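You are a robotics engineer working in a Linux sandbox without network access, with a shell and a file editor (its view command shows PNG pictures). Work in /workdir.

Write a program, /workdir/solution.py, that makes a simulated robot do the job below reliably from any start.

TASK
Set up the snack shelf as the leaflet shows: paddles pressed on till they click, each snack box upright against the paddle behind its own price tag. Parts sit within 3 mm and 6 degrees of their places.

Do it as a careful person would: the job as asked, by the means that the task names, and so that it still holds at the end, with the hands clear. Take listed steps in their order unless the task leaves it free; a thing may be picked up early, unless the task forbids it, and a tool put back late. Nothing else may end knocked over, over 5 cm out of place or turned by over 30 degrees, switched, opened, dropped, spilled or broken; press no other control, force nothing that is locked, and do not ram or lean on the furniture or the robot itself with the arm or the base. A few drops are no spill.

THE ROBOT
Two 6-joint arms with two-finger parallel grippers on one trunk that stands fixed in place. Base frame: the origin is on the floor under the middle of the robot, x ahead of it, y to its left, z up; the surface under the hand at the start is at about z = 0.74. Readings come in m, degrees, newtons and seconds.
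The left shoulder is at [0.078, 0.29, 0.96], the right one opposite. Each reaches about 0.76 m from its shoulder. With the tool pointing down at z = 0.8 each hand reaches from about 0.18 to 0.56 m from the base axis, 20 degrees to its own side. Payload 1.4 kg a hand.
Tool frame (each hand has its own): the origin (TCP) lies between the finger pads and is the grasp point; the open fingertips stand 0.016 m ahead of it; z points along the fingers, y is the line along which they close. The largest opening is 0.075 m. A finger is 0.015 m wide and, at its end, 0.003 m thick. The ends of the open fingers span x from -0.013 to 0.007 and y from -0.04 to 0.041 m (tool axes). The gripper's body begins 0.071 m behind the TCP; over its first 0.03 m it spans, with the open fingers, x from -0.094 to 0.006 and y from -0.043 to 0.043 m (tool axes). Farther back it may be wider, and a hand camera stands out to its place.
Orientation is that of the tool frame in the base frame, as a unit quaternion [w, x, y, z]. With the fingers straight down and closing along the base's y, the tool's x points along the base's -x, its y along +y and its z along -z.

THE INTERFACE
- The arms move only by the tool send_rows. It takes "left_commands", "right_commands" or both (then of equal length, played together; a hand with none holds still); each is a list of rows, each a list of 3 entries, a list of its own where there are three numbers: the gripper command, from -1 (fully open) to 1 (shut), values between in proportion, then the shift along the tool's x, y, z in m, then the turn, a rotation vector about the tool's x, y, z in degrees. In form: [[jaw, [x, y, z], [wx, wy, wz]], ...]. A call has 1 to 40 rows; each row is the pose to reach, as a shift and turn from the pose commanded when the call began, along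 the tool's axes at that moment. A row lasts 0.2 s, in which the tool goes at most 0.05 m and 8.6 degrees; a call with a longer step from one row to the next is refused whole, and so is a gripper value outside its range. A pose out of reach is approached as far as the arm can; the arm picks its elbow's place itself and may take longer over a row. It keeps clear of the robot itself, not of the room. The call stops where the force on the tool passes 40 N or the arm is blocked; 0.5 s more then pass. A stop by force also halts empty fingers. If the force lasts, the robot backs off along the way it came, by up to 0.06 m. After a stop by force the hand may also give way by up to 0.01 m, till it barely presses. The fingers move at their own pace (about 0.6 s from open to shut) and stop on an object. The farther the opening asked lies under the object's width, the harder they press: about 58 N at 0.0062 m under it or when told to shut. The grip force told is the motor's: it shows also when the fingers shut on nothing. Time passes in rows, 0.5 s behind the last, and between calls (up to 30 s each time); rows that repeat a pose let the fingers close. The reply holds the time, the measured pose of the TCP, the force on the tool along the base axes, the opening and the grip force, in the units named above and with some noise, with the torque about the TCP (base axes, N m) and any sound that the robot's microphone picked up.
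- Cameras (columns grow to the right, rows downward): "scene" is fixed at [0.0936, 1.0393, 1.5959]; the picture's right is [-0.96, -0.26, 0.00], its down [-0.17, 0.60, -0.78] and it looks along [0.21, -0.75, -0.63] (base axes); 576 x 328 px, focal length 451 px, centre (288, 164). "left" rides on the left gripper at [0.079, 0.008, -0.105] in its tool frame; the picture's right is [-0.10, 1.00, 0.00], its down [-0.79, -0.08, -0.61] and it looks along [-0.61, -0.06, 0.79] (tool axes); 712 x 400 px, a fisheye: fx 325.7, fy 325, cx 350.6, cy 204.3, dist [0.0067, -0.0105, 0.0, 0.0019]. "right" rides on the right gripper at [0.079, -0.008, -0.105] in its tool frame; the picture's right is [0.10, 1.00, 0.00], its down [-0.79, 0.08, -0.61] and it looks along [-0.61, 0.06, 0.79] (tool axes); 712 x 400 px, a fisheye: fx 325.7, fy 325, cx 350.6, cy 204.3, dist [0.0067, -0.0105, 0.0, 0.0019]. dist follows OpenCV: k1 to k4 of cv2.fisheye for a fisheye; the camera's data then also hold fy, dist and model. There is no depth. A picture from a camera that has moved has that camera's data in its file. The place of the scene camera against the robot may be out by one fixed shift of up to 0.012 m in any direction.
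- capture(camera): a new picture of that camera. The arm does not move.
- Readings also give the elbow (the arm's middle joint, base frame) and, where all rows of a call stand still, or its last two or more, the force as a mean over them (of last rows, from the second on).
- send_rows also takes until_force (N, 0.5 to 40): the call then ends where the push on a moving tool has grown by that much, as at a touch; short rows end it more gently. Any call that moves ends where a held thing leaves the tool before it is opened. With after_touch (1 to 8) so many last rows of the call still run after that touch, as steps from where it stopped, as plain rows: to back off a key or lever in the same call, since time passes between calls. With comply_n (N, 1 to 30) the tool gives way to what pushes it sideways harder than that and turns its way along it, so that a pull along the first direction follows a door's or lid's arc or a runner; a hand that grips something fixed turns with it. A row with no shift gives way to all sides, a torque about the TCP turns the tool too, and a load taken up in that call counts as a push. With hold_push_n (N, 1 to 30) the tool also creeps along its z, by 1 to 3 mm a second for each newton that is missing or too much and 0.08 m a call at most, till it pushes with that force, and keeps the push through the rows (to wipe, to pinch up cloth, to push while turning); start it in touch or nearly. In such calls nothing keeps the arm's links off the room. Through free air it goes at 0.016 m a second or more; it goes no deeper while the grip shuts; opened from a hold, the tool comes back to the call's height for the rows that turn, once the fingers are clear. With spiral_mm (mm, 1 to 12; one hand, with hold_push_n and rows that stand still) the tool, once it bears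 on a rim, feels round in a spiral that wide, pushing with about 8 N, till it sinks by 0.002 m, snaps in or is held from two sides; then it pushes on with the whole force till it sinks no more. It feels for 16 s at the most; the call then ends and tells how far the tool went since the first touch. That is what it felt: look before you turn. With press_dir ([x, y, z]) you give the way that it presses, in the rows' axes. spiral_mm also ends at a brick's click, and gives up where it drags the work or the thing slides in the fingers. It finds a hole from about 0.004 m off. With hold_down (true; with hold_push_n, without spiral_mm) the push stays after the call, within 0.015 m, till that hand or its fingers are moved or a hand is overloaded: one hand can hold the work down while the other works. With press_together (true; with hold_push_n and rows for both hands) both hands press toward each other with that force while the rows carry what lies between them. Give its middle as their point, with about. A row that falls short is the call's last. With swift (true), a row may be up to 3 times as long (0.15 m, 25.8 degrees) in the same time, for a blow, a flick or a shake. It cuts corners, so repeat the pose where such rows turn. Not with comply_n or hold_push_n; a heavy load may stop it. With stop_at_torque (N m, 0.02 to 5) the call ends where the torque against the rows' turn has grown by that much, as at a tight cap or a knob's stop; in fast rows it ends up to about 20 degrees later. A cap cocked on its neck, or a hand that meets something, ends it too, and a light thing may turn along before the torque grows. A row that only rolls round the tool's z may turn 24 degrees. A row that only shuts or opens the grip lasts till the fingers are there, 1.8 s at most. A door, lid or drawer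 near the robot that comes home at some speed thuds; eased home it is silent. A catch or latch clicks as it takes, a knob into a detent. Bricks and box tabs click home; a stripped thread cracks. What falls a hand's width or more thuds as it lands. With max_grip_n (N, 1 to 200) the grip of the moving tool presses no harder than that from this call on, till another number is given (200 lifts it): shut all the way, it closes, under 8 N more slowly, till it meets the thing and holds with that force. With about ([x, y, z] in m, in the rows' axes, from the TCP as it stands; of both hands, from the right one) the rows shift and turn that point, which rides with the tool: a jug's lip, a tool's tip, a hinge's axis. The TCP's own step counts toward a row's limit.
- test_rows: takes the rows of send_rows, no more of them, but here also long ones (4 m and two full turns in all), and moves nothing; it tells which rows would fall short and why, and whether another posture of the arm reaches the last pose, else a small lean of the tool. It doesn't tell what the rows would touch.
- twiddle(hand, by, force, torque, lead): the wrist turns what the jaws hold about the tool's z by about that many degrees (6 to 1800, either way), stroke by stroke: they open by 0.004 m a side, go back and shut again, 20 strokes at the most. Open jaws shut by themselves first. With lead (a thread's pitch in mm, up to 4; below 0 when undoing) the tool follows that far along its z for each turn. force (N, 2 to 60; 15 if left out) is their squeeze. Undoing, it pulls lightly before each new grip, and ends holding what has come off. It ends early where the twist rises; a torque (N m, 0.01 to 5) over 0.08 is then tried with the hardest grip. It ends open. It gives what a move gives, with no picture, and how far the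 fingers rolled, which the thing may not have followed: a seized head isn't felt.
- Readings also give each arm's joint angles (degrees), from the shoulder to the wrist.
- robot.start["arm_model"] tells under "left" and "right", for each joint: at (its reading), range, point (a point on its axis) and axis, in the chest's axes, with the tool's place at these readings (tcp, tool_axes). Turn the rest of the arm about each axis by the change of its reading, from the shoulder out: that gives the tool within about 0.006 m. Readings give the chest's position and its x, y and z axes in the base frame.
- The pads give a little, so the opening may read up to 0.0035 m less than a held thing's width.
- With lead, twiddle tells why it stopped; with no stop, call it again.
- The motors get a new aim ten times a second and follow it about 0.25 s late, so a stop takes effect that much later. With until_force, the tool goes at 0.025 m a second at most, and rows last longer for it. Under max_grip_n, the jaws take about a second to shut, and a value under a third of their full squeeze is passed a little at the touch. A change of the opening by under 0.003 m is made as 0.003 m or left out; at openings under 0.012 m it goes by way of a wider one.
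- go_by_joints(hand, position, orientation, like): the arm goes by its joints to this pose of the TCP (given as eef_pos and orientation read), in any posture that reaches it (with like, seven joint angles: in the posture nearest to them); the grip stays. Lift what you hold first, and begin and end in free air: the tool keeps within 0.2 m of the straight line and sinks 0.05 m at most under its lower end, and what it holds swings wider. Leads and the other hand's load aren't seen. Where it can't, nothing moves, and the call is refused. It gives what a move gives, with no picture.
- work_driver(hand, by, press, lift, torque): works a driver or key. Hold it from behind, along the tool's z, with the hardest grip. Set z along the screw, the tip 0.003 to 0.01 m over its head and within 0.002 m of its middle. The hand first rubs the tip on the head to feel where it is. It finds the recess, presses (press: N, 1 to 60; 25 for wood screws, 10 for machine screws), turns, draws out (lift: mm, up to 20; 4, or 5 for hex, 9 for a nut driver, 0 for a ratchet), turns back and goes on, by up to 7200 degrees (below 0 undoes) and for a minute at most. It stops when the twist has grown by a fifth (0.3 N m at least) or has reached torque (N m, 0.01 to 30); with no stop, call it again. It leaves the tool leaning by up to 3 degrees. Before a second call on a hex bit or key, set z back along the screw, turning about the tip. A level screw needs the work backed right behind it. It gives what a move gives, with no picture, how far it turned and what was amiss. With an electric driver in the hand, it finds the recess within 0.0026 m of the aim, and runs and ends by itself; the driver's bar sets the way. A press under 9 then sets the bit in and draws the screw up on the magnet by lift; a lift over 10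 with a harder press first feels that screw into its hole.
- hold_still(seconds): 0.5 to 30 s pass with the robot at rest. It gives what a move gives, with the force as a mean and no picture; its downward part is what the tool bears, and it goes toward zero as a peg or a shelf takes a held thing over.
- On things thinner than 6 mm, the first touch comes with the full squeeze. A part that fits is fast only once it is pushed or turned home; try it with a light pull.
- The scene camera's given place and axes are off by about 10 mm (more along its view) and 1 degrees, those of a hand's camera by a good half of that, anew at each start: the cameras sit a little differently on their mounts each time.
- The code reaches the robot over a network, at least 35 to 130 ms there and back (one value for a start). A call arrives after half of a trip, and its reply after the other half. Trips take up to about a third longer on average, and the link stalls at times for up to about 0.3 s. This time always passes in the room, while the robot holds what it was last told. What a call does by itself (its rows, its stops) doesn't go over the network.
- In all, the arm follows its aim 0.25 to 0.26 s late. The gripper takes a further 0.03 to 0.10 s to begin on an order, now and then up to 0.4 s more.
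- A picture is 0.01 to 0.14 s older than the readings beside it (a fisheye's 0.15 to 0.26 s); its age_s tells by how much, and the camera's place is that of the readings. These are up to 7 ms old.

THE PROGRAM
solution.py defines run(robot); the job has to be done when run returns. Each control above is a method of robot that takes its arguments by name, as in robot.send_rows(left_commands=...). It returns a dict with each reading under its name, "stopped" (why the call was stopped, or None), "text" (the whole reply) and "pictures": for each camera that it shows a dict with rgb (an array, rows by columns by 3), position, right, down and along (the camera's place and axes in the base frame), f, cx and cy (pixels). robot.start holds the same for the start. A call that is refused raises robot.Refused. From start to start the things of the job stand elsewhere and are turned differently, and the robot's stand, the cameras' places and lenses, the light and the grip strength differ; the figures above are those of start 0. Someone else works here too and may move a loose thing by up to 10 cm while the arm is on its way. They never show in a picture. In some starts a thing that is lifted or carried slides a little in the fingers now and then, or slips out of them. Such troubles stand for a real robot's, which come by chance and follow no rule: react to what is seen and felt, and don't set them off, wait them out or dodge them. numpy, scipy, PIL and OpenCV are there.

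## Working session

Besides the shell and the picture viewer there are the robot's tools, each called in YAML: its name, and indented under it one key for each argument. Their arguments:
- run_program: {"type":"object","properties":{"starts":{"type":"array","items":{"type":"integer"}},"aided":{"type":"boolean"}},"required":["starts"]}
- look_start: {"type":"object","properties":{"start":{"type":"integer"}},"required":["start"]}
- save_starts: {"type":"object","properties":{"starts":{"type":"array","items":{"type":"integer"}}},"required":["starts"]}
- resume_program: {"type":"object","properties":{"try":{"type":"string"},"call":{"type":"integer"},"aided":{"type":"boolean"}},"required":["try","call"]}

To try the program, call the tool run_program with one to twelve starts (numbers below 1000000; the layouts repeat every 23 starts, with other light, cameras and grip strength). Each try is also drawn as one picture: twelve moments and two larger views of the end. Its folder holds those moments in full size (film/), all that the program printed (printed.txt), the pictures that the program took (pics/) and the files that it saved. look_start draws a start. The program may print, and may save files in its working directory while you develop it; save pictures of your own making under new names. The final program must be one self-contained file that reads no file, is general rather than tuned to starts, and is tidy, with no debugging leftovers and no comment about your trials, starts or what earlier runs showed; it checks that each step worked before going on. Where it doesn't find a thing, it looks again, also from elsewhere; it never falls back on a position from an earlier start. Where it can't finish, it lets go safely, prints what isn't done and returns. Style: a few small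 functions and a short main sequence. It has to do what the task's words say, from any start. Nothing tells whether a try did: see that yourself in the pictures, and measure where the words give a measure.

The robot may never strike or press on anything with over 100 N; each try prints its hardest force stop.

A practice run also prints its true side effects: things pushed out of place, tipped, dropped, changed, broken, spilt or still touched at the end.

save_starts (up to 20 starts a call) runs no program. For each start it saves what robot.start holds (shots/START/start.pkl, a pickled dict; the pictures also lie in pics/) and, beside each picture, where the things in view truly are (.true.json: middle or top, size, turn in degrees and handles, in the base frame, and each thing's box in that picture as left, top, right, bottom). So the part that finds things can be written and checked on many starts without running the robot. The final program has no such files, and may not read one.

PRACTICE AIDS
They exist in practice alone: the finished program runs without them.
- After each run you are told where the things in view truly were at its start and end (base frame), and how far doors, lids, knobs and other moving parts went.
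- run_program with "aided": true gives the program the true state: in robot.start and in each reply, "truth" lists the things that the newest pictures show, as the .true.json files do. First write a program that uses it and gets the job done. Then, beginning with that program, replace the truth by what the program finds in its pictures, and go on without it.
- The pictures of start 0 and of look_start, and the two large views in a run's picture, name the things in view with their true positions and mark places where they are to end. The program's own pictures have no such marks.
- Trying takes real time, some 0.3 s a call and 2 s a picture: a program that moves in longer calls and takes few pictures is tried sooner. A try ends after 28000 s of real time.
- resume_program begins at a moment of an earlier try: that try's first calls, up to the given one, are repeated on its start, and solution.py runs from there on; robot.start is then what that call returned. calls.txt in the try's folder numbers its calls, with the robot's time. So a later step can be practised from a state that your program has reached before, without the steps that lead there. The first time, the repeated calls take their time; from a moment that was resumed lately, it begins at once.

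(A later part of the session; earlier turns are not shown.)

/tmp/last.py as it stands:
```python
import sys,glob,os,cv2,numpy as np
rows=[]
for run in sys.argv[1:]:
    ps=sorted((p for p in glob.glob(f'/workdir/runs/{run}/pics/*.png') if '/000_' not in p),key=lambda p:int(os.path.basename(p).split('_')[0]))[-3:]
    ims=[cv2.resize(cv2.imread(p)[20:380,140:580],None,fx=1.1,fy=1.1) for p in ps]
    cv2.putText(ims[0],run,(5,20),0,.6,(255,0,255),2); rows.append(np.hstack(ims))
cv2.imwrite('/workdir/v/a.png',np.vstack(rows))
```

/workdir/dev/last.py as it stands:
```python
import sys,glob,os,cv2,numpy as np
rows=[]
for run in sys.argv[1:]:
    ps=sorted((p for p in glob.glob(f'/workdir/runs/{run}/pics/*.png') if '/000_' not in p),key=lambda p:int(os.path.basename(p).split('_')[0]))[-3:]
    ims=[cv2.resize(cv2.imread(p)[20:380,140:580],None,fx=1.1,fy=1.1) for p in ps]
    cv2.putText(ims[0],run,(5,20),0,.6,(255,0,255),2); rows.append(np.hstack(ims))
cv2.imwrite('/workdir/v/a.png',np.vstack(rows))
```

```bash
cd /workdir; cmp solution.py keep/solution_063.py && echo same_063; cat dev/tv.py | head -30
python3 dev/tv.py <<'EOF'
243: shelf [0.504, -0.033, 0.775] -85; divider [0.505, 0.012, 0.783] -85; divider [0.514, -0.077, 0.783] -84; track [0.51, -0.033, 0.767] -85; yellow tag [0.409, 0.048, 0.775] -84; yellow box [0.531, 0.061, 0.813] -85; track [0.518, -0.122, 0.767] -85; red tag [0.417, -0.042, 0.775] -85; red box [0.539, -0.029, 0.813] -85; track [0.501, 0.057, 0.767] -85; green tag [0.425, -0.131, 0.775] -85; green box [0.548, -0.12, 0.813] -85
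244: shelf [0.493, 0.094, 0.775] -89; divider [0.498, 0.139, 0.783] -88; divider [0.5, 0.05, 0.783] -88; track [0.499, 0.095, 0.767] -88; yellow tag [0.404, 0.181, 0.775] -89; yellow box [0.527, 0.184, 0.813] -89; track [0.497, 0.185, 0.767] -88; red tag [0.406, 0.091, 0.775] -89; red box [0.529, 0.096, 0.813] -89; track [0.501, 0.004, 0.767] -89; green tag [0.408, 0.001, 0.775] -88; green box [0.531, 0.004, 0.813] -90
245: shelf [0.524, 0.043, 0.775] -86; divider [0.527, 0.089, 0.783] -86; divider [0.533, -0.001, 0.783] -86; track [0.53, 0.043, 0.767] -87; yellow tag [0.431, 0.127, 0.775] -86; yellow box [0.554, 0.136, 0.813] -86; track [0.536, -0.046, 0.767] -86; red tag [0.437, 0.037, 0.775] -86; red box [0.56, 0.046, 0.813] -86; track [0.524, 0.133, 0.767] -87; green tag [0.443, -0.053, 0.775] -86; green box [0.565, -0.043, 0.813] -86
246: shelf [0.55, 0.013, 0.775] -74; divider [0.568, -0.028, 0.783] -74; divider [0.543, 0.058, 0.783] -74; track [0.556, 0.015, 0.767] -74; yellow tag [0.442, 0.075, 0.775] -74; yellow box [0.559, 0.111, 0.813] -74; track [0.531, 0.101, 0.767] -74; red tag [0.466, -0.012, 0.775] -74; red box [0.584, 0.023, 0.813] -74; track [0.581, -0.072, 0.767] -74; green tag [0.491, -0.098, 0.775] -74; green box [0.608, -0.062, 0.813] 106
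247: shelf [0.539, -0.048, 0.775] -92; divider [0.543, -0.094, 0.783] -92; divider [0.547, -0.004, 0.783] -92; track [0.542, -0.139, 0.767] -92; yellow tag [0.455, 0.044, 0.775] -92; yellow box [0.578, 0.041, 0.813] -92; track [0.549, 0.041, 0.767] -93; red tag [0.452, -0.046, 0.775] -92; red box [0.575, -0.05, 0.813] 87; track [0.545, -0.049, 0.767] -93; green tag [0.449, -0.136, 0.775] -92; green box [0.571, -0.14, 0.813] 88
248: shelf [0.524, 0.143, 0.775] -71; divider [0.515, 0.187, 0.783] -71; divider [0.543, 0.102, 0.783] -71; track [0.529, 0.145, 0.767] -71; yellow tag [0.412, 0.201, 0.775] -72; yellow box [0.529, 0.238, 0.813] -71; track [0.5, 0.231, 0.767] -71; red tag [0.441, 0.116, 0.775] -72; red box [0.557, 0.155, 0.813] -71; track [0.558, 0.06, 0.767] -71; green tag [0.47, 0.029, 0.775] -71; green box [0.586, 0.071, 0.813] 109; paddle [0.558, 0.25, 0.804] -71
EOF
python3 dev/last.py 063_start243 063_start244 063_start245 063_start246 063_start247 063_start248; for s in 243 244 245 246 247 248; do cat runs/063_start$s/printed.txt; done; head -30 runs/063_start248/calls.txt | tail -3
```

```text
same_063
import sys,re,numpy as np
"""stdin: lines 'N: <truly at the end text>' -> offsets in the shelf frame"""
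for line in sys.stdin:
    if not line.strip(): continue
    n,rest=line.split(':',1)
    T=[(m[0].strip(),np.array(eval(m[1]))*1000,float(m[2])) for m in re.findall(r'([a-z ]+?) (?:middle )?(\[[^\]]*\]),? (?:turned )?(-?[\d.]+)',rest)]
    s=T[0]; a=np.radians(s[2]); R=np.array([[np.cos(a),np.sin(a)],[-np.sin(a),np.cos(a)]])
    out=[]
    for name,p,yaw in T[1:]:
        k=name.split()[-1]; x,y=R@(p-s[1])[:2]
        col={'yellow':-90,'red':0,'green':90}.get(name.split()[0])
        X=col if col is not None else min((-45,45) if k=='divider' else (-90,0,90),key=lambda v:abs(v-x))
        Y,Z={'divider':(5,783),'track':(5,767),'tag':(-87,775),'box':(35.3,813),'paddle':(66.3,804)}[k]
        d=np.array([x-X,y-Y,p[2]-Z]); dy=(yaw-s[2]+90)%180-90
        out.append((np.linalg.norm(d),abs(dy),name,d.round(1)))
    w=max(out,key=lambda o:o[0]); print(n,len(out),'parts; worst %.1f mm (%s %s), %.0f deg'%(w[0],w[2],w[3],max(o[1] for o in out)))
243 11 parts; worst 1.5 mm (red tag [ 1.4 -0.5  0. ]), 1 deg
244 11 parts; worst 1.6 mm (red box [-1.4  0.7  0. ]), 1 deg
245 11 parts; worst 1.4 mm (green box [-1.3 -0.4  0. ]), 1 deg
246 11 parts; worst 1.9 mm (green box [-1.9 -0.2  0. ]), 0 deg
247 11 parts; worst 2.0 mm (track [0.7 1.9 0. ]), 1 deg
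248 12 parts; worst 1.8 mm (yellow box [1.8 0.4 0. ]), 1 deg
The shelf is set up.
The shelf is set up.
The shelf is set up.
The shelf is set up.
The shelf is set up.
The shelf is set up.
28 37.4 s capture
29 40.4 s send_rows
30 40.6 s capture
```

View /workdir/v/a.png

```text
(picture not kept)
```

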